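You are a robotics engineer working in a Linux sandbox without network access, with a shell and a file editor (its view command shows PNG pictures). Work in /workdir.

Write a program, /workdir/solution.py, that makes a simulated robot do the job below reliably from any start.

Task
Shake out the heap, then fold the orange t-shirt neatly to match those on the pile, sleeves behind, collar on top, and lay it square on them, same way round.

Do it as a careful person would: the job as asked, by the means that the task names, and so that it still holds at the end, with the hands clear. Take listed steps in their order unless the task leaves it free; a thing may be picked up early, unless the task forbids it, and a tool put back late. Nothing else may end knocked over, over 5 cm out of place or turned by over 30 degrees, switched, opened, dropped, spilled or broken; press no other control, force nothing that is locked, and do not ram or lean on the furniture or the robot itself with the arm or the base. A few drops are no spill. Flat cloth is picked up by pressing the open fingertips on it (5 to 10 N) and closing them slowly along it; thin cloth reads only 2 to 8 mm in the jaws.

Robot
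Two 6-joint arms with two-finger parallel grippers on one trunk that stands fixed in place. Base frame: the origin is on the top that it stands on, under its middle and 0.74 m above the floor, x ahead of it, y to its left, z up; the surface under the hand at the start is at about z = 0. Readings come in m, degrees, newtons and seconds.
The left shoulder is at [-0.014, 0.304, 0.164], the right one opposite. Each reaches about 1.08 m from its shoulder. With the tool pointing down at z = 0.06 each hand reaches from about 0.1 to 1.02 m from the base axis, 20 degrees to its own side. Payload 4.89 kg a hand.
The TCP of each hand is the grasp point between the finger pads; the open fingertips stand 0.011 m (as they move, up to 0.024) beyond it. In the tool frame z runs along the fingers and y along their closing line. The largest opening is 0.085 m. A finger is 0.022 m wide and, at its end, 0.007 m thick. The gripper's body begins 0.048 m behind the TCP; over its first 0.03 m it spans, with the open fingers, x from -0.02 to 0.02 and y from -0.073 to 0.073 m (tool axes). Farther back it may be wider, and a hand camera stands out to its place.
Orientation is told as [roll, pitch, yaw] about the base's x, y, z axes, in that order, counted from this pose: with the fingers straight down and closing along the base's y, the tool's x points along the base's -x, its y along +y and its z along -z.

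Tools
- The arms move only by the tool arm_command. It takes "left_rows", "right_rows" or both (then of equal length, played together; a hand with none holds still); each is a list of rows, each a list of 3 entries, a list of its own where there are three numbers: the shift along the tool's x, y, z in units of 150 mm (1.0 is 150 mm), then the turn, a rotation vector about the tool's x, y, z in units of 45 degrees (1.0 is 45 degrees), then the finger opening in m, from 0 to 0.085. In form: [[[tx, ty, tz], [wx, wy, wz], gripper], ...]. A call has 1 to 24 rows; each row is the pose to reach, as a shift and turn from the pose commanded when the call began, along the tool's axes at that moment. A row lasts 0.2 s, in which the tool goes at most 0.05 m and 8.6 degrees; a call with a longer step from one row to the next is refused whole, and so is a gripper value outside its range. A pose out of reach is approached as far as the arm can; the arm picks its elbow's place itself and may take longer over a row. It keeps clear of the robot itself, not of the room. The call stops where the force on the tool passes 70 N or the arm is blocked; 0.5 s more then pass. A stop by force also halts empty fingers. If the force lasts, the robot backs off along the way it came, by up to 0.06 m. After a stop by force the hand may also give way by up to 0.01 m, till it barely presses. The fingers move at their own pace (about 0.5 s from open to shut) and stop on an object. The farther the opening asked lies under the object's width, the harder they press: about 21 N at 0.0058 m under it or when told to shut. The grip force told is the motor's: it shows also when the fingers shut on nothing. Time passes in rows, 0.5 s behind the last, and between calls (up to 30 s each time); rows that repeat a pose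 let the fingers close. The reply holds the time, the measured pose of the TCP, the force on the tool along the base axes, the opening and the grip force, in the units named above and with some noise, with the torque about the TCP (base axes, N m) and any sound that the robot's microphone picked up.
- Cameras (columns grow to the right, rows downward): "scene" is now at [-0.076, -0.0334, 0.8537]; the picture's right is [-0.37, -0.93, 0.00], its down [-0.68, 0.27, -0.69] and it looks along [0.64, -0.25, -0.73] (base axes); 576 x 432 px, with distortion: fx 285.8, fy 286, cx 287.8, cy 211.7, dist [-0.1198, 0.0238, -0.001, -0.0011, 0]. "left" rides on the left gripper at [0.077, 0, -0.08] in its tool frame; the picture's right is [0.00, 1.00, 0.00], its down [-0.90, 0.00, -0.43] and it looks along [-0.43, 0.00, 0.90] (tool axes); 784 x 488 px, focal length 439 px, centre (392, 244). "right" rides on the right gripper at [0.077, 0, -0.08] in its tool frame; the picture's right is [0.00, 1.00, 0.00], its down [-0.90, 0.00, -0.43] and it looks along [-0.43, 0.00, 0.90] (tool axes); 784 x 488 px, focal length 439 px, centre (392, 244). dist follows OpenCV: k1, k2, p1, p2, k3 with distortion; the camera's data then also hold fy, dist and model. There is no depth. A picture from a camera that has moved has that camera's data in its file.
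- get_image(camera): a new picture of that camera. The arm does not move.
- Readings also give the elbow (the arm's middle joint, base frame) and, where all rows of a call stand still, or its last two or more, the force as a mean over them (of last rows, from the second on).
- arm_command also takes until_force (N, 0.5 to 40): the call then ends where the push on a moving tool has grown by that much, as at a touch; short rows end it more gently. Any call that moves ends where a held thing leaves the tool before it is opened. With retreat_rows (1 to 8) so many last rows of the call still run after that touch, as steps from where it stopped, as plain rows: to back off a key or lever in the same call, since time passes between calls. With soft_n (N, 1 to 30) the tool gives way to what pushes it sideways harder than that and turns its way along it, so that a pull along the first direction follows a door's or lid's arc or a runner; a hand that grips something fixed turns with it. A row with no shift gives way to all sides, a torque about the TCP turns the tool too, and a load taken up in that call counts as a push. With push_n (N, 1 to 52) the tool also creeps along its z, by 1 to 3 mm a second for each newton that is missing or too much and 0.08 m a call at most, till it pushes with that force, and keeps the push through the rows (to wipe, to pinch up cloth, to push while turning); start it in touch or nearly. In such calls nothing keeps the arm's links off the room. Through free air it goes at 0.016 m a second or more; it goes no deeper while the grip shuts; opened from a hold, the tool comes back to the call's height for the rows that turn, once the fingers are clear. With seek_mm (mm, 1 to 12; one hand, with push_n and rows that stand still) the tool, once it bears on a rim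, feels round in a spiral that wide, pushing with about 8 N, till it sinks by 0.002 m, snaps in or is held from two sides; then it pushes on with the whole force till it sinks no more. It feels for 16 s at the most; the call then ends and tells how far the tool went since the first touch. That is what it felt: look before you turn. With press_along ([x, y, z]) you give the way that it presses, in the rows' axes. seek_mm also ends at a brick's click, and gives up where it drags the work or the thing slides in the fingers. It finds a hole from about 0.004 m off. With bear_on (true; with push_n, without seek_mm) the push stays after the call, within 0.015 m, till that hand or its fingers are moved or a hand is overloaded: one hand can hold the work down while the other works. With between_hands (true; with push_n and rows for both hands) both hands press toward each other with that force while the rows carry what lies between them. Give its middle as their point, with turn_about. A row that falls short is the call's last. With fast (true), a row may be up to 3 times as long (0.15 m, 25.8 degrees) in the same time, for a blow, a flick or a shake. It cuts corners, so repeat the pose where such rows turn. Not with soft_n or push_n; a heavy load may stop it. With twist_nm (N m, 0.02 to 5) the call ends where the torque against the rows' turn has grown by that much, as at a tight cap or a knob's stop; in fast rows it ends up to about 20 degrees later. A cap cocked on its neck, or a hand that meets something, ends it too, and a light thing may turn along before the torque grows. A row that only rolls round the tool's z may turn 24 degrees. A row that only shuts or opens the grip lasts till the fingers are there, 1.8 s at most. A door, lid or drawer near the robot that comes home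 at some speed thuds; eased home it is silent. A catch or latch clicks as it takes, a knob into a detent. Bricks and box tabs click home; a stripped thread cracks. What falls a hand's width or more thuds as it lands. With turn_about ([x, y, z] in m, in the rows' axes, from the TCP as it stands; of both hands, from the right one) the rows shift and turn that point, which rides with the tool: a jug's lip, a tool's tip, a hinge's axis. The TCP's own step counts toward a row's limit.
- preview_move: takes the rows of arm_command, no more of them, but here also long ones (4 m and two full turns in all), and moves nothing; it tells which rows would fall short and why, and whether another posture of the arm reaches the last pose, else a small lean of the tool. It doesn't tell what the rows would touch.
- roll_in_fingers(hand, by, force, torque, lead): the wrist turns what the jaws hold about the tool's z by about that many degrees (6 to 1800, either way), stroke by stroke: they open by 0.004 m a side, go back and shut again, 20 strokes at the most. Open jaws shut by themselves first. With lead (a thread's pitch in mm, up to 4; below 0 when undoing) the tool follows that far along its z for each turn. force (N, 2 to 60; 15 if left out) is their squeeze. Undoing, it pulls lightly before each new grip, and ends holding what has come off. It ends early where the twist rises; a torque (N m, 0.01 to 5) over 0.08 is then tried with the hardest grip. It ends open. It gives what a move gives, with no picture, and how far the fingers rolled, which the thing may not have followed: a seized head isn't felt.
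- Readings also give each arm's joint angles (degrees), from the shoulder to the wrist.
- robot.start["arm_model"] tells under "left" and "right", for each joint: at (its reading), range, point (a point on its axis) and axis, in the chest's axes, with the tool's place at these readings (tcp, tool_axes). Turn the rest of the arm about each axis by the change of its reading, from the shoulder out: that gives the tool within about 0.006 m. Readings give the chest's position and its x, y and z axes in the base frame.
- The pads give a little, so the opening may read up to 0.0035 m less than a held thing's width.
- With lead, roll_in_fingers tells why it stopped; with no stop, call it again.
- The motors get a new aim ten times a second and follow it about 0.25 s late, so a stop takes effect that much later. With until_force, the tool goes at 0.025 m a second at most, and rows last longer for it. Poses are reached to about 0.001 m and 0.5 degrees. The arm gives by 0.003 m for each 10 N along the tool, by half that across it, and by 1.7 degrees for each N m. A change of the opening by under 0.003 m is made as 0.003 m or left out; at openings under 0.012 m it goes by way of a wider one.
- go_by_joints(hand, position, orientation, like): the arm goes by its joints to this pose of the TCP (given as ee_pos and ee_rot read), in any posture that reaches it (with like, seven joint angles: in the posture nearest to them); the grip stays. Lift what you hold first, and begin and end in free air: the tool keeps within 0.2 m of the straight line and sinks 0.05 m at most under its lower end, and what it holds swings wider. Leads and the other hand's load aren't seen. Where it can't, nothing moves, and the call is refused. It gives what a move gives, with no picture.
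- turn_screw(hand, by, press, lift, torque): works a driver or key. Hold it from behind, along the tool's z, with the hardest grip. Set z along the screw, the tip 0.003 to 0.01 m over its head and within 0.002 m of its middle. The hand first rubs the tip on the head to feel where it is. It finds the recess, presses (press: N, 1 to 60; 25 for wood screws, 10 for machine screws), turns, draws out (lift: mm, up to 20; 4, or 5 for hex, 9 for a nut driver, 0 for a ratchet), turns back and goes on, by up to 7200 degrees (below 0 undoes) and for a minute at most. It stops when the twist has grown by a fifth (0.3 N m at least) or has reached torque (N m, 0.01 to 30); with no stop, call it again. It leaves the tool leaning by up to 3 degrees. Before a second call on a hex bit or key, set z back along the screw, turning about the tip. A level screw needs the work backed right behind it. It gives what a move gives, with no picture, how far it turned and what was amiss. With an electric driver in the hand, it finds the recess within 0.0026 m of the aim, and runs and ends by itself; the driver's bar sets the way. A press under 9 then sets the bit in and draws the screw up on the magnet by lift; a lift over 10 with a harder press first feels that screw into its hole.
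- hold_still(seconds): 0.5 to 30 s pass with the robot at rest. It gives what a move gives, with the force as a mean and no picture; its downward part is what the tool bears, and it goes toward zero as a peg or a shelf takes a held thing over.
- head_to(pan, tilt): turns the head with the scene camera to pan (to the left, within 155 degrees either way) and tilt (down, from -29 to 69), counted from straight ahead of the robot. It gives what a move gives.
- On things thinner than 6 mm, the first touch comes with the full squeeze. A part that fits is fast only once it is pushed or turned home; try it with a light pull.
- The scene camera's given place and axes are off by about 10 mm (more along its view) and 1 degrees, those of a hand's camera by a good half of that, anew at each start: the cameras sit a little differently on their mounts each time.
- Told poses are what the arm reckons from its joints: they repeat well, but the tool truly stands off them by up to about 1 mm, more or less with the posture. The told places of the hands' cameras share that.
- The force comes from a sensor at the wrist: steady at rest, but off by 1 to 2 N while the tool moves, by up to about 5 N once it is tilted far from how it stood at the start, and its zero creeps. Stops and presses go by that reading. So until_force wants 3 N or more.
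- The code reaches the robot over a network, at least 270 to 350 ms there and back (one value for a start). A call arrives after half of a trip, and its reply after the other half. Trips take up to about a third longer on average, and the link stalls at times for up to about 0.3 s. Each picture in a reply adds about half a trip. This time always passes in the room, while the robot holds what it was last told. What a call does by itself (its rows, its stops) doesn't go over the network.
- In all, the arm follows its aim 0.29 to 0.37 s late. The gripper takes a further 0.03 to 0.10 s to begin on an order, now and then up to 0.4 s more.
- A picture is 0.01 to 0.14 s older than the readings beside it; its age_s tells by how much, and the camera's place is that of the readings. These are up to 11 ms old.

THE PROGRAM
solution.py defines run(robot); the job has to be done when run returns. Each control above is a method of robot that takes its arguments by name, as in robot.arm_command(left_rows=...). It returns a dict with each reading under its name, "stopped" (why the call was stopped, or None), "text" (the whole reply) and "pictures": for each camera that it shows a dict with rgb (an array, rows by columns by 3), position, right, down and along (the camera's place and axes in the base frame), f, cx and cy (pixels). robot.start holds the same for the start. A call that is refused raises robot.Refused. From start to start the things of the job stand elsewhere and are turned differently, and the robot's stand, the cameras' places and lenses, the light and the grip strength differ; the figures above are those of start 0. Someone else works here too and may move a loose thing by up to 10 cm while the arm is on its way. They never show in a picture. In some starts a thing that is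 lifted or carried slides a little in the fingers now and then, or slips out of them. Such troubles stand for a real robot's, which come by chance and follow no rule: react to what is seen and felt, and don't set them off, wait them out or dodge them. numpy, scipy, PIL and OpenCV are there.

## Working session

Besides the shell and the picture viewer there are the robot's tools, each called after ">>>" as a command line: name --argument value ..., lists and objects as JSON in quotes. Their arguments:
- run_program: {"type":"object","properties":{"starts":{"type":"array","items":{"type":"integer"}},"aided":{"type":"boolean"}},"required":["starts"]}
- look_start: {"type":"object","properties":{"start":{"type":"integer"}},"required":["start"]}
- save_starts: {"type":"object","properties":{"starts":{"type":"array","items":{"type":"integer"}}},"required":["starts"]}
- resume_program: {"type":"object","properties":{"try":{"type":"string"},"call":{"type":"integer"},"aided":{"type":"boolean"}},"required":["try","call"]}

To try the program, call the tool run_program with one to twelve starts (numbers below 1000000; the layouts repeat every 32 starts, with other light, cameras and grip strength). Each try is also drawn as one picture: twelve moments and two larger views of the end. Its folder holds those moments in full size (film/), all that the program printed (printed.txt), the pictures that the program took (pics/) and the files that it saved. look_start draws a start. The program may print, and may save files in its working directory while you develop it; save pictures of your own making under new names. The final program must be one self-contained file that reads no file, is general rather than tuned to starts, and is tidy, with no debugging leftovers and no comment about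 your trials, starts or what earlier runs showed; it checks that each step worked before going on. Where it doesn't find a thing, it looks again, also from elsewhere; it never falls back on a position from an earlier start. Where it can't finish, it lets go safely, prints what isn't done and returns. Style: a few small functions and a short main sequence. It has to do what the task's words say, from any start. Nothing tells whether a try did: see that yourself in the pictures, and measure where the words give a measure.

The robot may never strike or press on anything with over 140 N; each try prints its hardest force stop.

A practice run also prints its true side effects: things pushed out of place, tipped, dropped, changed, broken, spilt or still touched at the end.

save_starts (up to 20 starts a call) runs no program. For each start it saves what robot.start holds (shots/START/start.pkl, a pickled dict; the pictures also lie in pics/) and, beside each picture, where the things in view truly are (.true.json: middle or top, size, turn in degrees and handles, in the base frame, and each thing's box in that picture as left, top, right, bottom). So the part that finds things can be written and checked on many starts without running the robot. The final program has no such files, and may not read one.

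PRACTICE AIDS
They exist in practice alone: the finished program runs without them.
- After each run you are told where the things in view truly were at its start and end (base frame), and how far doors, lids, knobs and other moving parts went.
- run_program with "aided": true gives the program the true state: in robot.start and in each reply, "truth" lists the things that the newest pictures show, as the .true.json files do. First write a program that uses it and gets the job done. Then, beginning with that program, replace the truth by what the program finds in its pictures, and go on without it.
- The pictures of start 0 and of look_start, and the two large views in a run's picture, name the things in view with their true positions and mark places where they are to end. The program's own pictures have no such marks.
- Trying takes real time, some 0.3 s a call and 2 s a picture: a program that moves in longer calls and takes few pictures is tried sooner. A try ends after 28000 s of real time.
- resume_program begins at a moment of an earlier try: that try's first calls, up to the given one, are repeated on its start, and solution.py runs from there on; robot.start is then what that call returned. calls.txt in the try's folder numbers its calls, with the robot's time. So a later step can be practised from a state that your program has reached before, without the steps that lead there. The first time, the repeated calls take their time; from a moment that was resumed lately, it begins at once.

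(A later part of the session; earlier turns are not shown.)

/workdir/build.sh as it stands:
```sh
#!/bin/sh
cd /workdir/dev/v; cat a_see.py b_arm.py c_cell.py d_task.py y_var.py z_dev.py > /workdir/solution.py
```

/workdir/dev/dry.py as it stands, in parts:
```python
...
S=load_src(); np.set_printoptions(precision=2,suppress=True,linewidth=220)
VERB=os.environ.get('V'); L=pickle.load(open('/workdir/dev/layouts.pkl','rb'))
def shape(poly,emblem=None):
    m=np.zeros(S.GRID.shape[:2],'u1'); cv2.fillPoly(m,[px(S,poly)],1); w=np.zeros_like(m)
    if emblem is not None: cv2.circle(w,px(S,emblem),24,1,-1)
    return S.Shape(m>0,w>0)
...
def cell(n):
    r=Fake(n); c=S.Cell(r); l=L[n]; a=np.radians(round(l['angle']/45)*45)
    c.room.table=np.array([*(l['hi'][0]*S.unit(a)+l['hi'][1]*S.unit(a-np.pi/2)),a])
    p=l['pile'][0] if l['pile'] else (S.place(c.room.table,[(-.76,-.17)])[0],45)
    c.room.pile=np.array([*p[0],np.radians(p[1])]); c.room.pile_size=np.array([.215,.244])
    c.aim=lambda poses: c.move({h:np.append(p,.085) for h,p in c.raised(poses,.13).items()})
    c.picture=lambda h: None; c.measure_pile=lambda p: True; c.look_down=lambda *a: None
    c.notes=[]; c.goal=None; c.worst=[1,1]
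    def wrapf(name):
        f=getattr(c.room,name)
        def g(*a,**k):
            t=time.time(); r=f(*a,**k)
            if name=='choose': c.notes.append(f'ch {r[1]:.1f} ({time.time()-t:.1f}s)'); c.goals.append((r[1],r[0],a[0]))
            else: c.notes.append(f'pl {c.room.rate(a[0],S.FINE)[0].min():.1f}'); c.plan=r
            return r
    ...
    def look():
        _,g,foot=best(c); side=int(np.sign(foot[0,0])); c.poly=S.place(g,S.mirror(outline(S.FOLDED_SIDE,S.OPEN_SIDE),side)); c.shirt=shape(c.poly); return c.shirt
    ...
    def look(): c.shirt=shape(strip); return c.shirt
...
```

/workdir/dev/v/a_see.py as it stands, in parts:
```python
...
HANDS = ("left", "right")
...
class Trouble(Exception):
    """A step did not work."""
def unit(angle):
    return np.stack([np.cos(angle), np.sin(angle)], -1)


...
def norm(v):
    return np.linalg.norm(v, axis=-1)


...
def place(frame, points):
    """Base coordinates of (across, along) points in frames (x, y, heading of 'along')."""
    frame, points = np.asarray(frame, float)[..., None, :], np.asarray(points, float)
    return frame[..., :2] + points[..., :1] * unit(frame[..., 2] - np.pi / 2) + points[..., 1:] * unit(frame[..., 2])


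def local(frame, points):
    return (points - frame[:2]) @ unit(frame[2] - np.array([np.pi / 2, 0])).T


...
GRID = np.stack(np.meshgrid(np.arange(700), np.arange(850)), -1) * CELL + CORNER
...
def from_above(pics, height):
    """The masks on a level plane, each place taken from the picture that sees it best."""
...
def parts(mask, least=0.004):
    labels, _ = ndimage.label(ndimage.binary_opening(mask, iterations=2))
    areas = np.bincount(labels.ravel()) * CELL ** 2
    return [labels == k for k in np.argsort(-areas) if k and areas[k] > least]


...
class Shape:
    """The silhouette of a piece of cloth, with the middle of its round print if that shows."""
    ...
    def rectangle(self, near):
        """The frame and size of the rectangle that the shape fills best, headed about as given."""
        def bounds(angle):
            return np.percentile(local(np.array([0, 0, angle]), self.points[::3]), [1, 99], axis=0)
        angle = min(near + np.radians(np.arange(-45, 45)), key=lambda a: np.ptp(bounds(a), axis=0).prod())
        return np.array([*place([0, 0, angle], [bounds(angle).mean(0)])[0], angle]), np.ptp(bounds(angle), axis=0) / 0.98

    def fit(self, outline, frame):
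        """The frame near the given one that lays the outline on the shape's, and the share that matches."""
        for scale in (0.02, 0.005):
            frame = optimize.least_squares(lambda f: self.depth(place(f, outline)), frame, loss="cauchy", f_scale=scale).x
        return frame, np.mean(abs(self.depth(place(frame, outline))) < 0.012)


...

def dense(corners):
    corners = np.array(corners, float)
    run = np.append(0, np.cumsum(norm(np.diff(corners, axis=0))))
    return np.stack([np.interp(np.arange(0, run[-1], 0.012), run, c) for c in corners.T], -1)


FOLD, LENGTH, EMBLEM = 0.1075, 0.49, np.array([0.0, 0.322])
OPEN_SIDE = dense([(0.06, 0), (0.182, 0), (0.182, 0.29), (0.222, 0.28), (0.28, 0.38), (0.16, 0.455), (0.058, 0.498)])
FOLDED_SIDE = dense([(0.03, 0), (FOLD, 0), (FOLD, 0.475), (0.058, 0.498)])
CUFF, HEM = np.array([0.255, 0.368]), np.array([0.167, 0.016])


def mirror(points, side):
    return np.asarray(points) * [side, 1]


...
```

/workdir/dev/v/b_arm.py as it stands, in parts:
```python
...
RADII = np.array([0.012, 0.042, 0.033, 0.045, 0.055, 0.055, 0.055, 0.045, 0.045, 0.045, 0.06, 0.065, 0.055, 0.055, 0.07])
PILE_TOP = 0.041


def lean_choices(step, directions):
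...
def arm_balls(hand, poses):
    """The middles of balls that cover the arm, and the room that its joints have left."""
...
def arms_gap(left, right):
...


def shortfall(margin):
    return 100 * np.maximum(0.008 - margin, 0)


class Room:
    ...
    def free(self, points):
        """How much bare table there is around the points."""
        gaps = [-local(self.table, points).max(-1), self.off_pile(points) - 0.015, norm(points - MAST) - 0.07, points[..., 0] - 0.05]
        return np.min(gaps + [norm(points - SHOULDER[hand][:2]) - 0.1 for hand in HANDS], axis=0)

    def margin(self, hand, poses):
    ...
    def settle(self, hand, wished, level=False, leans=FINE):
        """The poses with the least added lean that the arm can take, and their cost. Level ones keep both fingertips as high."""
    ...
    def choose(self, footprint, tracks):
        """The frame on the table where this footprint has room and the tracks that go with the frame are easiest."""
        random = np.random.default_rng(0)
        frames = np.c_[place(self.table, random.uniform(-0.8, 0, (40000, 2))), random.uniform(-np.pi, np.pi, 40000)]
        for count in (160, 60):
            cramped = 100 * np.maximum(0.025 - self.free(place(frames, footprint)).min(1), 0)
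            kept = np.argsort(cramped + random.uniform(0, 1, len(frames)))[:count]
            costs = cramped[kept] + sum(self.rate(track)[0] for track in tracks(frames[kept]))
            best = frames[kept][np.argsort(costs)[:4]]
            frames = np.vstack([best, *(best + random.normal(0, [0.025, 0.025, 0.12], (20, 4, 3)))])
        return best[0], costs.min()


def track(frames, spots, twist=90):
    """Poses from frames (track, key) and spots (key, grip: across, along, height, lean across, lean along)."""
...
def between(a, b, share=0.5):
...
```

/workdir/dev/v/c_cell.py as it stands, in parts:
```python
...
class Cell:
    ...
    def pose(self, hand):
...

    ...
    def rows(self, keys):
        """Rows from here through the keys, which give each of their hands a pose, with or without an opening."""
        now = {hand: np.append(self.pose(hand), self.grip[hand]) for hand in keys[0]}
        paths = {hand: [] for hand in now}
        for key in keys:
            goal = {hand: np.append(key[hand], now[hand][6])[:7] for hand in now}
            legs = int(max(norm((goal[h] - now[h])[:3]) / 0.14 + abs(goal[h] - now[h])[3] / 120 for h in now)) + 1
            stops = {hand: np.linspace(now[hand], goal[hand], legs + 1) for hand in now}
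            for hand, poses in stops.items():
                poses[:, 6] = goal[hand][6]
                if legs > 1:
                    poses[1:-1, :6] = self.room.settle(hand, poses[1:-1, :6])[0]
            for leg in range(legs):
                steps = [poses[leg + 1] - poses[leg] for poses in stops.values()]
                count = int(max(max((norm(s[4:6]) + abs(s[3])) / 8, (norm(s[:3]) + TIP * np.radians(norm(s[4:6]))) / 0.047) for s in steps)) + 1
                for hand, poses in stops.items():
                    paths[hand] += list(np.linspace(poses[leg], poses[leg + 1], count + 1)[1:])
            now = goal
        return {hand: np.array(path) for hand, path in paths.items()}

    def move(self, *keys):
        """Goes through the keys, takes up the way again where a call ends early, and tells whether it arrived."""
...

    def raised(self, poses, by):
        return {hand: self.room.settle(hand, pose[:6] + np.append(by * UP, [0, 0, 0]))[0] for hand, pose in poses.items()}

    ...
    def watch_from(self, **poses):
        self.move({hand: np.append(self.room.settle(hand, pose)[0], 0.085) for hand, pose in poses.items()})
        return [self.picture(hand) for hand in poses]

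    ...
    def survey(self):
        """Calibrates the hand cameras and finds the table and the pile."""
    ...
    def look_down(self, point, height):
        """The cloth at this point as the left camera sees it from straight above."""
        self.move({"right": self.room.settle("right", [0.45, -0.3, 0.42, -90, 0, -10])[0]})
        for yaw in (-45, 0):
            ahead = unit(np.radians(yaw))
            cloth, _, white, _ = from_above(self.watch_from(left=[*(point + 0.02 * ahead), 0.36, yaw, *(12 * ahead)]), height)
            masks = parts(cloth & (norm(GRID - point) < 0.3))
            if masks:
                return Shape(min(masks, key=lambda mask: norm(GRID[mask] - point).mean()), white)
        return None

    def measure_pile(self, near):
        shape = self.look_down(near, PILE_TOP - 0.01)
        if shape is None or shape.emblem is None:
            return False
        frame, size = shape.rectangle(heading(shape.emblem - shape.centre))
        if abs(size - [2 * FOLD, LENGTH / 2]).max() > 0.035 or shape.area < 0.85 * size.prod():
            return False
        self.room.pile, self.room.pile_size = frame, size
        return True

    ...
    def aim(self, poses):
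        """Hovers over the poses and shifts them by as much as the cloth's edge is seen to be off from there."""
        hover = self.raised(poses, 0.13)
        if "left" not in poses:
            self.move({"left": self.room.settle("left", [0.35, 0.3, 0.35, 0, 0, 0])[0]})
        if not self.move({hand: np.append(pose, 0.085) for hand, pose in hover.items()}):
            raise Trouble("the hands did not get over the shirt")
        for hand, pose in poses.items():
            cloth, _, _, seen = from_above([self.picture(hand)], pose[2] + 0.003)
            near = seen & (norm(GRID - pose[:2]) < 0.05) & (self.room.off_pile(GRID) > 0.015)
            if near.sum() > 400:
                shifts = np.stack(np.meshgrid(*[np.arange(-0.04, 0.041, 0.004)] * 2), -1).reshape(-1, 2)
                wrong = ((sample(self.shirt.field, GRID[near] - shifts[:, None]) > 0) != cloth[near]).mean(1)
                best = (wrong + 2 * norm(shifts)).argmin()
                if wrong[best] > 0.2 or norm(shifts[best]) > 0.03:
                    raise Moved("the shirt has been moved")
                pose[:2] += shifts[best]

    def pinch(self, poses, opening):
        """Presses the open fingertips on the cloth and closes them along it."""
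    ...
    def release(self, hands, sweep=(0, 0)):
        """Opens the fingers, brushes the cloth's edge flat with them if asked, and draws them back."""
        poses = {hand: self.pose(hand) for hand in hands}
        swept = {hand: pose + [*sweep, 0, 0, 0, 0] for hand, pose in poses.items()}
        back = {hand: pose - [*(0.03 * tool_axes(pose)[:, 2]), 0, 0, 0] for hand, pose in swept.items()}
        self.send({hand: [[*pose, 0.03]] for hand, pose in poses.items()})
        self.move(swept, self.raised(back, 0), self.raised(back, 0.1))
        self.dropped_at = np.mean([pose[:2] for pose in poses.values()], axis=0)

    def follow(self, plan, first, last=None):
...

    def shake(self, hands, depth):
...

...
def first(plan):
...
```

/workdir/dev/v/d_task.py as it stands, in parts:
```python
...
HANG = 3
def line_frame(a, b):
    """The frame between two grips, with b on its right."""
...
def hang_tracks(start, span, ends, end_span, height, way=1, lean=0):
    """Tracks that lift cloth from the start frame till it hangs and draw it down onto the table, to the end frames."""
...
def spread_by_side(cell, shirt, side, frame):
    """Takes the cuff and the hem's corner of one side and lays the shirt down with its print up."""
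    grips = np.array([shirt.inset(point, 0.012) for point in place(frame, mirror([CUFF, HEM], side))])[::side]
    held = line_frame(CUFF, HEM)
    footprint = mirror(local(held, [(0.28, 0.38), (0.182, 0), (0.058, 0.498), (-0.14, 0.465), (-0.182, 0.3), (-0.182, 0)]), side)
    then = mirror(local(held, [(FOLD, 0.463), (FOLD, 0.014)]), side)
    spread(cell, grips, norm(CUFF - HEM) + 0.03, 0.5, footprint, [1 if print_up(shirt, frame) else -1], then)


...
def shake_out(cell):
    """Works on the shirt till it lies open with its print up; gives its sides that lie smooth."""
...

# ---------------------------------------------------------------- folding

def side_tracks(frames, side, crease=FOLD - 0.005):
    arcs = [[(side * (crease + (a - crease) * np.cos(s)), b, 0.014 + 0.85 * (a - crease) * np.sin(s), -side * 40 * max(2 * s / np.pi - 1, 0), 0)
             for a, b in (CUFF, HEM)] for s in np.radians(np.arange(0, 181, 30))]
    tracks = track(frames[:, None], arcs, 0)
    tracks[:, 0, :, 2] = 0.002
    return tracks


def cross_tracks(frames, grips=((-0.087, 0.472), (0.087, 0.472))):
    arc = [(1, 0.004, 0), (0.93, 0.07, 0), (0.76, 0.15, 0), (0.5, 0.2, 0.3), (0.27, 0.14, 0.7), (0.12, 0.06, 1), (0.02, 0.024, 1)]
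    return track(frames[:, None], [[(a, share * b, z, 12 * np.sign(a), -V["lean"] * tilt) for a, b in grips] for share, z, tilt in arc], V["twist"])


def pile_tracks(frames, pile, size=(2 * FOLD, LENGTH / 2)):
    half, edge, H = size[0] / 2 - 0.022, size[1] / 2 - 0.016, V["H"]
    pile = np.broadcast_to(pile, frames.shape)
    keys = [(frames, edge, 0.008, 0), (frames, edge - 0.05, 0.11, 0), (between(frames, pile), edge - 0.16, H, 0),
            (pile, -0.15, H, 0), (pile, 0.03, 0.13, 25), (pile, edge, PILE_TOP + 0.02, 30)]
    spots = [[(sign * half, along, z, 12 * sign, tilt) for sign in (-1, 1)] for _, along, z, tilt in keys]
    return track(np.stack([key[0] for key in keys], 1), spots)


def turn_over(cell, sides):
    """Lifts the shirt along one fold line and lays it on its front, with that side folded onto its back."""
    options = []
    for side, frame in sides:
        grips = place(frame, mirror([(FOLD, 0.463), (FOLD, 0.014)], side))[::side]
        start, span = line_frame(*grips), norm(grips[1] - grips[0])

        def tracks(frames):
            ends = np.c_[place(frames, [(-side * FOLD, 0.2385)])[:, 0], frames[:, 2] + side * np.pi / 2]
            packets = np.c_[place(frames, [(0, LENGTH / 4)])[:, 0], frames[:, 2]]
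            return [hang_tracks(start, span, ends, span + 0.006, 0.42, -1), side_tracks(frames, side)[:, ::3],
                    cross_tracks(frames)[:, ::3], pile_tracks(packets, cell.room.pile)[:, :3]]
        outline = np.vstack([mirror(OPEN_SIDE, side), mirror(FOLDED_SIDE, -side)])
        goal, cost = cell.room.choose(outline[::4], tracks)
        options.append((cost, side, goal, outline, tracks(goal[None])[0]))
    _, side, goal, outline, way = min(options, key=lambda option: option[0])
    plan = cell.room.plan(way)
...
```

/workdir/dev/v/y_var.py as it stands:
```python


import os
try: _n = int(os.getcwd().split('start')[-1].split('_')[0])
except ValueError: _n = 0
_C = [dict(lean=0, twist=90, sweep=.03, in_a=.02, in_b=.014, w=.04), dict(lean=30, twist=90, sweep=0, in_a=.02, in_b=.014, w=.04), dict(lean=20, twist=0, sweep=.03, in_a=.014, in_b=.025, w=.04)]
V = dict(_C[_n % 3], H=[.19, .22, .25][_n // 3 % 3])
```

```bash
cd /workdir/dev/v && python3 - <<'EOF'
def sub(f,a,b,n=1):
    s=open(f).read(); assert s.count(a)>=1,(f,a); open(f,'w').write(s.replace(a,b) if n==0 else s.replace(a,b,n))
# pattern
sub('a_see.py','''def dense(corners):
    corners = np.array(corners, float)
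    run = np.append(0, np.cumsum(norm(np.diff(corners, axis=0))))
    return np.stack([np.interp(np.arange(0, run[-1], 0.012), run, c) for c in corners.T], -1)
''','''def dense(corners, step=0.012):
    corners = np.array(corners, float)
    run = np.append(0, np.cumsum(norm(np.diff(corners, axis=0))))
    return np.stack([np.interp(np.arange(0, run[-1], step), run, c) for c in corners.T], -1)


def filled(points):
    """Places spread over the area that the points span."""
    hull = cv2.convexHull(np.array(points, "f4"))[:, 0]
    rim = dense([*hull, hull[0]], 0.09)
    return np.vstack([hull, rim, (rim[::2] + rim.mean(0)) / 2, rim.mean(0)])
''')
sub('b_arm.py','points[..., 0] - 0.05]','points[..., 0] + 0.03]')
sub('b_arm.py','''        random = np.random.default_rng(0)
        frames = np.c_[place(self.table, random.uniform(-0.8, 0, (40000, 2))), random.uniform(-np.pi, np.pi, 40000)]''','''        random, footprint = np.random.default_rng(0), filled(footprint)
        frames = np.c_[place(self.table, random.uniform(-0.8, 0, (30000, 2))), random.uniform(-np.pi, np.pi, 30000)]''')
sub('c_cell.py','''/ 0.14 + abs(goal[h] - now[h])[3] / 120 for h in now)) + 1''','''/ 0.09 + abs(goal[h] - now[h])[3] / 60 for h in now)) + 1''')
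sub('c_cell.py','''    def raised(self, poses, by):''','''    def travel(self, **goals):
        """Takes the empty hands to these poses, together or one after the other, whichever keeps them apart."""
        now = {hand: np.append(self.pose(hand), 0.085) for hand in HANDS}
        goal = {hand: np.append(self.room.settle(hand, goals.get(hand, REST[hand]))[0], 0.085) for hand in HANDS}
        rest = {hand: np.append(self.room.settle(hand, REST[hand])[0], 0.085) for hand in HANDS}
        ways = [[goal], *([dict(now, **{hand: goal[hand]}), goal] for hand in HANDS)]
        ways += [[dict(now, **{hand: rest[hand]}), dict(goal, **{hand: rest[hand]}), goal] for hand in HANDS]
        gaps = [min(arms_gap(*(arm_balls(hand, path)[0] for hand, path in self.rows(way).items()))[1:].min(initial=0), 0) for way in ways]
        return self.move(*ways[np.argmax(gaps)])

    def raised(self, poses, by):''')
sub('c_cell.py','''        self.move({hand: np.append(self.room.settle(hand, pose)[0], 0.085) for hand, pose in poses.items()})
        return''','''        self.travel(**poses)
        return''')
sub('c_cell.py','''        self.move({"right": self.room.settle("right", [0.45, -0.3, 0.42, -90, 0, -10])[0]})
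        for yaw in (-45, 0):
            ahead = unit(np.radians(yaw))
            cloth, _, white, _ = from_above(self.watch_from(left=[*(point + 0.02 * ahead), 0.36, yaw, *(12 * ahead)]), height)
            masks = parts(cloth & (norm(GRID - point) < 0.3))
            if masks:
                return Shape(min(masks, key=lambda mask: norm(GRID[mask] - point).mean()), white)
        return None
''','''        hand = "left" if point[1] > -0.1 else "right"
        views = np.array([[*(point - 0.06 * unit(a)), 0.36, np.degrees(a), *(22 * unit(a))] for a in np.radians(np.arange(-135, 136, 15))])
        costs = shortfall(self.room.margin(hand, views)) + abs(views[:, 3] - self.pose(hand)[3]) / 1000
        cloth, _, white, _ = from_above(self.watch_from(**{hand: views[costs.argmin()]}), height)
        if norm(point - near_pile) > 0.05: pass
        masks = parts(cloth & (norm(GRID - point) < 0.3))
        return Shape(min(masks, key=lambda mask: norm(GRID[mask] - point).mean()), white) if masks else None
'''.replace("        if norm(point - near_pile) > 0.05: pass\n",""))
sub('c_cell.py','as the left camera sees it','as a hand camera sees it')
sub('c_cell.py','''        hover = self.raised(poses, 0.13)
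        if "left" not in poses:
            self.move({"left": self.room.settle("left", [0.35, 0.3, 0.35, 0, 0, 0])[0]})
        if not self.move({hand: np.append(pose, 0.085) for hand, pose in hover.items()}):''','''        if not self.travel(**self.raised(poses, 0.13)):''')
sub('c_cell.py','''        self.move(swept, self.raised(back, 0), self.raised(back, 0.1))''','''        self.move(self.raised(swept, 0), self.raised(back, 0), self.raised(back, 0.1))''')
sub('b_arm.py','''PILE_TOP = 0.041
''','''PILE_TOP = 0.041
REST = {"left": [0.4, 0.3, 0.42, 45, 0, 0], "right": [0.42, -0.32, 0.42, -45, 0, 0]}
''')
EOF
python3 - <<'EOF'
s=open('/workdir/dev/v/d_task.py').read()
i=s.index('# ---------------------------------------------------------------- folding')
s=s[:i]+'''# ---------------------------------------------------------------- folding

def side_tracks(frames, side, crease=FOLD + 0.009):
    arcs = [[(side * (crease + (a - crease) * np.cos(s)), b, 0.014 + 0.85 * (a - crease) * np.sin(s), -side * 40 * max(2 * s / np.pi - 1, 0), 0)
             for a, b in (CUFF, HEM)] for s in np.radians(np.arange(0, 181, 30))]
    tracks = track(frames[:, None], arcs, 0)
    tracks[:, 0, :, 2] = 0.002
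    return tracks


def cross_tracks(frames, grips=((-0.087, 0.472), (0.087, 0.472))):
    arc = [(1, 0.004, 0), (0.93, 0.07, 0), (0.76, 0.15, 0), (0.5, 0.2, 0.3), (0.27, 0.14, 0.7), (0.12, 0.06, 1), (0.03, 0.026, 1)]
    return track(frames[:, None], [[(a, share * b, z, 12 * np.sign(a), -V["lean"] * tilt) for a, b in grips] for share, z, tilt in arc], V["twist"])


def pile_tracks(frames, pile, size=PACKET, ground=0.0):
    half, edge, H = size[0] / 2 - 0.022, size[1] / 2 - 0.016, V["H"]
    pile = np.broadcast_to(pile, frames.shape)
    keys = [(frames, edge, ground + 0.008, 0), (frames, edge - 0.05, ground + 0.11, 0), (between(frames, pile), edge - 0.16, ground + H, 0),
            (pile, -0.15, ground + H, 0), (pile, 0.03, 0.13, 25), (pile, edge, PILE_TOP + 0.02, 30)]
    spots = [[(sign * half, along, z, 12 * sign, tilt) for sign in (-1, 1)] for _, along, z, tilt in keys]
    return track(np.stack([key[0] for key in keys], 1), spots)


def turn_over(cell, sides):
    """Lifts the shirt along one fold line and lays it on its front, with that side folded onto its back."""
    options = []
    for side, frame in sides:
        grips = place(frame, mirror(FOLD_GRIPS, side))[::side]
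        start, span = line_frame(*grips), norm(grips[1] - grips[0])

        def tracks(frames):
            ends = np.c_[place(frames, [(-side * FOLD, FOLD_GRIPS[:, 1].mean())])[:, 0], frames[:, 2] + side * np.pi / 2]
            packets = np.c_[place(frames, [(0, LENGTH / 4)])[:, 0], frames[:, 2]]
            return [hang_tracks(start, span, ends, span + 0.006, 0.42, -1), side_tracks(frames, side)[:, ::3],
                    cross_tracks(frames)[:, ::3], pile_tracks(packets, cell.room.pile)[:, :3]]
        outline = np.vstack([mirror(OPEN_SIDE, side), mirror(FOLDED_SIDE, -side)])
        goal, cost = cell.room.choose(outline, tracks)
        options.append((cost, side, goal, outline, tracks(goal[None])[0]))
    _, side, goal, outline, way = min(options, key=lambda option: option[0])
    plan = cell.room.plan(way)
    cell.pinch(first(plan), 0.04)
    cell.follow(plan, 1, HANG + 1)
    cell.shake(plan, 0.04)
    cell.follow(plan, HANG + 1)
    cell.release(plan)
    return side, check(cell, outline, goal, "the shirt did not come down flat")


def check(cell, outline, frame, complaint):
    shirt = cell.look()
    frame, share = shirt.fit(outline, frame)
    if share < 0.7 or shirt.emblem is not None:
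        raise Trouble(complaint)
    return frame


def fold_side(cell, side, frame):
    plan = cell.room.plan(side_tracks(frame[None], side))
    cell.pinch(first(plan), 0.04)
    cell.follow(plan, 1)
    cell.release(plan, -side * V["sweep_b"] * unit(frame[2] - np.pi / 2))
    return check(cell, np.vstack([FOLDED_SIDE, mirror(FOLDED_SIDE, -1)]), frame, "the sides are not folded straight")


def fold_across(cell, frame):
    """Folds the collar's end over onto the hem; gives the packet's frame, headed to the fold, and its size."""
    spots = local(frame, cell.shirt.points)
    grips = []
    for edge, sign in zip(np.percentile(spots[abs(spots[:, 1] - 0.44) < 0.015, 0], [1, 99]), (1, -1)):
        across = edge + sign * V["in_a"]
        grips.append((across, spots[abs(spots[:, 0] - across) < 0.005, 1].max() - V["in_b"]))
    plan = cell.room.plan(cross_tracks(frame[None], grips))
    cell.pinch(first(plan), V["w"])
    cell.follow(plan, 1)
    cell.release(plan, -V["sweep"] * unit(frame[2]))
    cell.shirt = cell.look_down(place(frame, [(0, LENGTH / 4)])[0], 0.012)
    return check_packet(cell.shirt, frame[2])


def check_packet(shirt, near):
    if shirt is None or shirt.emblem is None:
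        raise Trouble("the shirt's front is not on top")
    frame, size = shirt.rectangle(near)
    if abs(size - PACKET).max() > 0.045 or shirt.area < 0.8 * size.prod():
        raise Trouble("the folded shirt is not square")
    return frame, size


def lay_on_pile(cell, frame, size):
    cell.measure_pile(cell.room.pile[:2])
    plan = cell.room.plan(pile_tracks(frame[None], cell.room.pile, size))
    cell.pinch(first(plan), 0.045)
    cell.follow(plan, 1)
    cell.release(plan)
    stack = cell.look_down(cell.room.pile[:2], PILE_TOP + 0.005)
    stack.rectangle(cell.room.pile[2])


def let_go(cell):
    if min(cell.grip.values()) < 0.02:
        cell.release([hand for hand in HANDS if cell.grip[hand] < 0.02])


def run(robot):
    cell = Cell(robot)
    cell.survey()
    try:
        side, frame = turn_over(cell, shake_out(cell))
        frame = fold_side(cell, side, frame)
        lay_on_pile(cell, *fold_across(cell, frame))
    except Trouble as trouble:
        print("not done:", trouble)
        let_go(cell)
'''
s=s.replace("then = mirror(local(held, [(FOLD, 0.463), (FOLD, 0.014)]), side)","then = mirror(local(held, FOLD_GRIPS), side)")
open('/workdir/dev/v/d_task.py','w').write(s)
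s=open('/workdir/dev/v/a_see.py').read()
s=s.replace("CUFF, HEM = np.array([0.255, 0.368]), np.array([0.167, 0.016])\n","CUFF, HEM = np.array([0.255, 0.368]), np.array([0.167, 0.016])\nFOLD_GRIPS, PACKET = np.array([(0.128, 0.455), (0.12, 0.014)]), np.array([2 * FOLD, LENGTH / 2])\n")
open('/workdir/dev/v/a_see.py','w').write(s)
s=open('/workdir/dev/v/c_cell.py').read().replace("size - [2 * FOLD, LENGTH / 2]","size - PACKET"); open('/workdir/dev/v/c_cell.py','w').write(s)
open('/workdir/dev/v/y_var.py','w').write('''

import os
try: _n = int(os.getcwd().split('start')[-1].split('_')[0])
except ValueError: _n = 0
_C = [dict(twist=0, lean=35, sweep=.03, in_a=.018, in_b=.012, w=.04, sweep_b=.03), dict(twist=0, lean=35, sweep=0, in_a=.018, in_b=.012, w=.03, sweep_b=0),
      dict(twist=90, lean=35, sweep=.03, in_a=.02, in_b=.014, w=.04, sweep_b=.02), dict(twist=0, lean=0, sweep=.04, in_a=.018, in_b=.02, w=.04, sweep_b=.03)]
V = dict(_C[_n % 4], H=[.19, .22, .25][_n % 3])
''')
s=open('/workdir/dev/dry.py').read()
s=s.replace("c.aim=lambda poses: c.move({h:np.append(p,.085) for h,p in c.raised(poses,.13).items()})","c.aim=lambda poses: c.travel(**c.raised(poses,.13))")
s=s.replace("c.measure_pile=lambda p: True; c.look_down=lambda *a: None","c.measure_pile=lambda p: (c.look_down(p,0),1)\n    def look_down(*a):\n        S.Cell.look_down(c,*a); return c.look()\n    c.look_down=look_down")
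s=s.replace("def shape(","S.from_above=lambda *a: [np.zeros(S.GRID.shape[:2],bool)]*4\ndef shape(",1)
s=s.replace("c.goals.append((r[1],r[0],a[0]))","c.goals.append((r[1],r[0],np.array(a[0])))")
open('/workdir/dev/dry.py','w').write(s)
EOF
cd /workdir; V=1 python3 dev/dry.py 0 6 21 26 16 2>&1 | cut -c1-200
```

```text
0
    A ch 6.8 (1.8s) ch 1.5 (1.7s) pl 0.3 worst [0.   0.01] 26s
        ! gap move/follow/fold_side 11 12 -0.01 [  0.21  -0.23   0.01 -48.94   0.    -0.  ] [  0.5   -0.44   0.01 -48.94 -30.16 -26.27]
        ! gap release/fold_side/<lambda> 0 1 -0.01 [  0.21  -0.23   0.01 -48.94  -0.    -0.  ] [  0.5   -0.44   0.01 -48.94 -30.16 -26.27]
        ! gap move/release/fold_side 3 7 -0.013 [  0.18  -0.25   0.07 -48.94  11.38   3.82] [  0.47  -0.47   0.06 -48.94 -30.16 -26.27]
    B pl 2.7 worst [ 0.01 -0.01] 20s
        ! move/release/fold_across right 4 9 [  0.42  -0.58   0.07 -48.99  -0.05 -15.9 ] m -0.017 slack 0.170 wall -0.017 ball 4
    C pl 0.8 worst [-0.02  0.03] 24s
    D TROUBLE the arms cannot make that move worst [0.09 0.06] 5s
6
    dangle ch 0.0 (0.4s) pl 0.0 worst [-0.01  0.06] 24s
    dangle ch 0.0 (0.4s) pl 0.0 worst [-0.01  0.06] 29s
    ends ch 0.0 (0.8s) ch 0.2 (0.9s) pl 0.0 worst [-0.01  0.01] 32s
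        ! gap move/travel/<lambda> 15 16 -0.012 [  0.54  -0.39   0.13 -14.27 -15.47  11.56] [  0.2   -0.3    0.13 -14.27  42.64 -10.85]
        ! gap move/pinch/spread 3 4 -0.03 [  0.54  -0.39   0.   -14.27 -14.33   3.64] [  0.2   -0.3    0.01 -14.27  42.64 -10.85]
        ! gap pinch/spread/spread_by_lobe 0 2 -0.03 [  0.54  -0.39   0.   -14.27 -14.33   3.64] [  0.2   -0.3    0.01 -14.27  42.64 -10.85]
        ! gap move/follow/spread 0 24 -0.031 [  0.54  -0.38   0.02 -13.02 -12.73   3.24] [  0.19  -0.3    0.03 -13.02  40.08  -6.29]
    lobe ch 2.9 (0.9s) ch 2.8 (1.0s) pl 3.9 worst [ 0.   -0.03] 30s
    side 1 1 ch 0.0 (0.8s) pl 0.0 worst [0.01 0.06] 36s
        ! gap move/travel/<lambda> 23 24 -0.025 [  0.15  -0.28   0.13 -30.96  19.9   69.94] [  0.46  -0.46   0.13 -30.96  -9.53  12.86]
        ! move/pinch/spread left 12 13 [  0.15  -0.28   0.01 -30.96 -41.16  24.7 ] m -0.033 slack 0.232 wall 0.454 ball 0
        ! gap move/pinch/spread 0 13 -0.01 [  0.15  -0.28   0.11 -30.96  22.32  71.73] [  0.46  -0.46   0.11 -30.96  -8.04  13.23]
        ! pinch/spread/spread_by_side left 0 2 [  0.15  -0.28   0.01 -30.96 -41.16  24.7 ] m -0.033 slack 0.232 wall 0.454 ball 0
        ! move/follow/spread left 0 24 [  0.15  -0.27   0.02 -32.39 -35.15  24.17] m -0.023 slack 0.239 wall 0.451 ball 1
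        ! gap move/follow/spread 2 24 -0.027 [  0.15  -0.25   0.05 -35.25 -23.14  23.13] [  0.44  -0.46   0.05 -35.25  -3.02   6.15]
    side -1 0 ch 4.6 (1.0s) pl 4.6 worst [-0.03 -0.03] 37s
    A ch 0.5 (1.5s) ch 0.6 (1.7s) pl 0.0 worst [-0.01  0.04] 29s
    B pl 0.0 worst [0.01 0.06] 25s
    C pl 0.5 worst [-0.01  0.05] 30s
    D pl 0.1 worst [0.   0.01] 29s
        ! move/travel/watch_from right 0 19 [ 0.34 -0.44  0.23 -3.75 -0.39  2.56] m -0.019 slack 0.121 wall -0.019 ball 4
21
    dangle ch 0.0 (0.4s) pl 0.0 worst [-0.01  0.06] 24s
    dangle ch 0.0 (0.4s) pl 0.0 worst [-0.01  0.06] 29s
    ends ch 0.0 (0.7s) ch 0.1 (0.8s) pl 0.0 worst [-0.01  0.06] 36s
    lobe ch 0.2 (0.8s) ch 0.5 (0.9s) pl 0.1 worst [-0.01  0.06] 32s
    side 1 1 ch 0.1 (0.9s) pl 0.1 worst [0.   0.06] 34s
        ! shake/spread/spread_by_side right 0 5 [  0.74  -0.03   0.4  136.   -22.01  -9.57] m -0.033 slack 0.085 wall -0.033 ball 2
    side -1 0 ch 0.7 (1.0s) pl 0.5 worst [-0.03  0.  ] 43s
        ! gap move/travel/<lambda> 13 14 -0.006 [  0.63  -0.2    0.13 -46.04 -11.11  11.52] [  0.32   0.12   0.13 -46.04   0.     0.  ]
    A ch 0.4 (1.6s) ch 0.2 (1.5s) pl 0.9 worst [ 0.   -0.01] 33s
    B pl 0.0 worst [-0.    0.06] 27s
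    C pl 0.4 worst [-0.01  0.  ] 36s
        ! move/follow/lay_on_pile left 18 24 [  0.02   0.26   0.18 135.    25.85 -20.94] m -0.017 slack -0.017 wall 0.546 ball 4
        ! gap move/follow/lay_on_pile 20 24 -0.06 [  0.04   0.28   0.17 135.    31.49 -33.42] [  0.16   0.16   0.17 135.    14.38  -2.59]
        ! gap move/follow/lay_on_pile 0 10 -0.032 [  0.11   0.34   0.14 135.    32.75 -32.15] [  0.23   0.22   0.14 135.    23.22   6.25]
    D pl 4.7 worst [-0.02 -0.06] 41s
        ! move/travel/watch_from right 0 24 [ 0.27 -0.39  0.23 -3.   -0.67  3.63] m -0.031 slack 0.055 wall -0.031 ball 6
26
        ! move/travel/watch_from right 20 24 [  0.34  -0.14   0.38 -59.87   7.9  -13.21] m -0.035 slack 0.191 wall -0.035 ball 10
    dangle ch 0.3 (0.5s) pl 0.6 worst [-0.04 -0.  ] 35s
        ! move/travel/watch_from right 20 24 [  0.34  -0.14   0.38 -59.87   7.9  -13.21] m -0.035 slack 0.191 wall -0.035 ball 10
    dangle ch 0.4 (0.5s) pl 0.4 worst [-0.04 -0.  ] 43s
        ! gap move/release/spread 5 6 -0.009 [  0.03  -0.22   0.14 -18.31  12.56  37.98] [  0.58  -0.4    0.14 161.69  13.82  41.77]
    ends ch 3.4 (1.0s) ch 2.6 (1.0s) pl 0.8 worst [-0.01 -0.01] 45s
        ! shake/spread/spread_by_lobe right 0 5 [  0.12  -0.41   0.4  -88.01  23.99   0.83] m -0.014 slack 0.009 wall 0.017 ball 3
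    lobe ch 5.8 (1.0s) ch 6.5 (0.9s) pl 2.0 worst [-0.01  0.04] 28s
        ! gap move/travel/<lambda> 1 2 -0.045 [ 0.55 -0.13  0.13 75.96  0.    0.  ] [   0.46   -0.48    0.13 -104.04   17.46   69.85]
        ! gap move/pinch/spread 0 5 -0.048 [ 0.55 -0.13  0.09 75.96  0.    0.  ] [   0.46   -0.48    0.09 -104.04   16.49   65.97]
        ! move/follow/spread right 18 24 [  0.28  -0.46   0.34 -96.01  -0.76  29.02] m -0.020 slack 0.074 wall -0.020 ball 6
        ! gap move/follow/spread 2 24 -0.021 [ 0.51 -0.12  0.06 77.12  0.    0.  ] [   0.43   -0.48    0.07 -102.88    3.93   62.64]
        ! move/follow/spread right 11 23 [  0.33  -0.43   0.23 -86.67  -4.82  43.99] m -0.039 slack 0.139 wall -0.039 ball 10
    side 1 1 ch 5.8 (1.1s) pl 4.3 worst [-0.04 -0.05] 33s
    side -1 0 ch 14.0 (1.2s) TROUBLE the arms cannot make that move worst [0.01 0.07] 1s
        ! move/follow/turn_over right 21 24 [ 0.24 -0.46  0.23 53.52 -2.28 52.27] m -0.060 slack 0.083 wall -0.060 ball 10
        ! move/follow/turn_over right 3 24 [ 0.07 -0.26  0.36 -7.69 35.82  8.53] m -0.060 slack 0.096 wall -0.060 ball 10
        ! move/travel/watch_from right 19 24 [  0.33  -0.16   0.37 -64.85   5.1   -5.91] m -0.047 slack 0.174 wall -0.047 ball 10
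    A ch 14.9 (1.9s) ch 9.0 (1.8s) pl 3.5 worst [-0.06  0.01] 48s
        ! move/travel/<lambda> right 7 24 [  0.23  -0.23   0.28  54.31 -53.64  -0.4 ] m -0.176 slack 0.037 wall -0.176 ball 10
        ! move/follow/fold_side right 4 20 [  0.08  -0.19   0.02 172.38 -13.75  20.48] m -0.036 slack 0.059 wall -0.036 ball 10
        ! move/travel/watch_from right 11 24 [ 0.32 -0.2   0.37 -9.77  0.   -1.34] m -0.055 slack 0.181 wall -0.055 ball 10
    B pl 1.0 worst [-0.18  0.03] 42s
        ! move/follow/fold_across right 19 24 [  0.15  -0.13   0.08  -7.57 -35.87  15.7 ] m -0.021 slack 0.105 wall -0.021 ball 10
        ! gap move/follow/fold_across 13 24 -0.023 [  0.24   0.04   0.15  -7.57 -20.39  14.82] [  0.22  -0.14   0.15  -7.57 -12.99  37.94]
        ! move/travel/watch_from right 23 24 [  0.23  -0.22   0.28 -26.04 -56.66  -5.37] m -0.184 slack 0.030 wall -0.184 ball 10
        ! move/travel/watch_from right 0 17 [  0.23  -0.22   0.29 -26.53 -49.71  -6.59] m -0.166 slack 0.016 wall -0.166 ball 10
    C pl 3.6 worst [-0.18 -0.02] 33s
    D pl 0.4 worst [-0.  0.] 32s
        ! move/travel/watch_from right 0 19 [ 0.29 -0.37  0.25 -3.5   0.98  2.74] m -0.015 slack 0.083 wall -0.015 ball 6
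16
        ! move/follow/dangle right 19 24 [  0.1   -0.13   0.61  86.97   8.71 -18.77] m -0.060 slack 0.054 wall -0.060 ball 10
        ! shake/dangle/<lambda> right 0 5 [ 0.   -0.1   0.54 86.11 -0.   -0.  ] m -0.053 slack 0.138 wall -0.053 ball 11
    dangle ch 0.1 (0.4s) pl 0.2 worst [-0.06  0.06] 32s
        ! move/travel/<lambda> right 22 24 [ 0.29 -0.19  0.32 25.44  2.66  0.55] m -0.048 slack 0.180 wall -0.048 ball 10
        ! move/travel/<lambda> right 0 24 [ 0.29 -0.19  0.32 29.8   7.61  9.73] m -0.041 slack 0.224 wall -0.041 ball 10
        ! shake/dangle/<lambda> right 0 5 [ 0.   -0.1   0.54 86.11 -0.   -0.  ] m -0.053 slack 0.138 wall -0.053 ball 11
    dangle ch 0.1 (0.5s) pl 0.1 worst [-0.05  0.04] 40s
    ends ch 0.5 (0.8s) ch 0.4 (0.9s) pl 0.5 worst [ 0.01 -0.  ] 38s
    lobe ch 0.8 (0.9s) ch 2.5 (0.9s) pl 0.6 worst [-0.01  0.06] 24s
        ! move/follow/spread right 22 24 [ 0.26 -0.16  0.45 29.88  3.24  1.33] m -0.052 slack 0.184 wall -0.052 ball 10
        ! move/follow/spread right 0 9 [ 0.25 -0.14  0.46 28.35  4.98 14.3 ] m -0.027 slack 0.171 wall -0.027 ball 10
        ! shake/spread/spread_by_side right 0 5 [ 0.15 -0.03  0.4  14.52  1.67 11.88] m -0.016 slack 0.194 wall -0.016 ball 10
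        ! move/follow/spread right 8 22 [ 0.19 -0.18  0.34 14.52 10.25  4.38] m -0.060 slack 0.155 wall -0.060 ball 10
    side 1 1 ch 1.4 (1.0s) pl 1.1 worst [-0.06  0.01] 36s
        ! move/pinch/spread right 8 9 [  0.24  -0.5    0.   104.04   2.91 -11.64] m -0.024 slack -0.024 wall -0.022 ball 2
        ! pinch/spread/spread_by_side right 0 2 [  0.24  -0.5    0.   104.04   2.91 -11.64] m -0.024 slack -0.024 wall -0.022 ball 2
        ! move/follow/spread right 0 24 [  0.23  -0.49   0.01 103.15   5.95  -6.04] m -0.023 slack -0.023 wall -0.010 ball 2
        ! move/follow/spread right 5 17 [ 0.17 -0.17  0.45 35.71 12.75 -5.41] m -0.060 slack 0.125 wall -0.060 ball 10
        ! shake/spread/spread_by_side right 0 5 [ 0.16 -0.01  0.4  11.39  4.43  6.66] m -0.016 slack 0.197 wall -0.016 ball 10
        ! move/follow/spread right 8 24 [ 0.19 -0.16  0.34 11.39  8.73  2.77] m -0.060 slack 0.163 wall -0.060 ball 10
    side -1 0 ch 4.1 (1.1s) pl 3.8 worst [-0.06  0.02] 45s
        ! move/follow/turn_over right 11 23 [  0.13  -0.09   0.15  -8.77  20.32 -31.29] m -0.060 slack 0.066 wall -0.060 ball 10
        ! move/travel/watch_from right 17 24 [  0.3   -0.13   0.33 -55.19  13.3  -15.57] m -0.021 slack 0.200 wall -0.021 ball 10
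    A ch 5.1 (1.9s) ch 2.4 (2.0s) pl 1.4 worst [-0.06  0.01] 36s
        ! gap move/travel/<lambda> 10 15 -0.022 [ 0.44 -0.28  0.22 16.    2.42  4.28] [  0.11  -0.23   0.13 171.34  58.88   8.2 ]
        ! move/follow/fold_side right 2 17 [  0.11  -0.22   0.02 171.34  30.12  14.1 ] m -0.013 slack 0.056 wall -0.013 ball 10
    B pl 0.9 worst [-0.01 -0.02] 36s
        ! move/follow/fold_across right 18 24 [  0.22  -0.17   0.12  -8.55 -26.7   -7.2 ] m -0.065 slack 0.001 wall -0.065 ball 11
        ! move/travel/watch_from right 11 24 [  0.22  -0.22   0.26 -23.97 -44.9    4.41] m -0.141 slack 0.062 wall -0.141 ball 10
    C pl 0.3 worst [-0.14  0.04] 29s
    D pl 0.1 worst [-0.01  0.04] 34s
```

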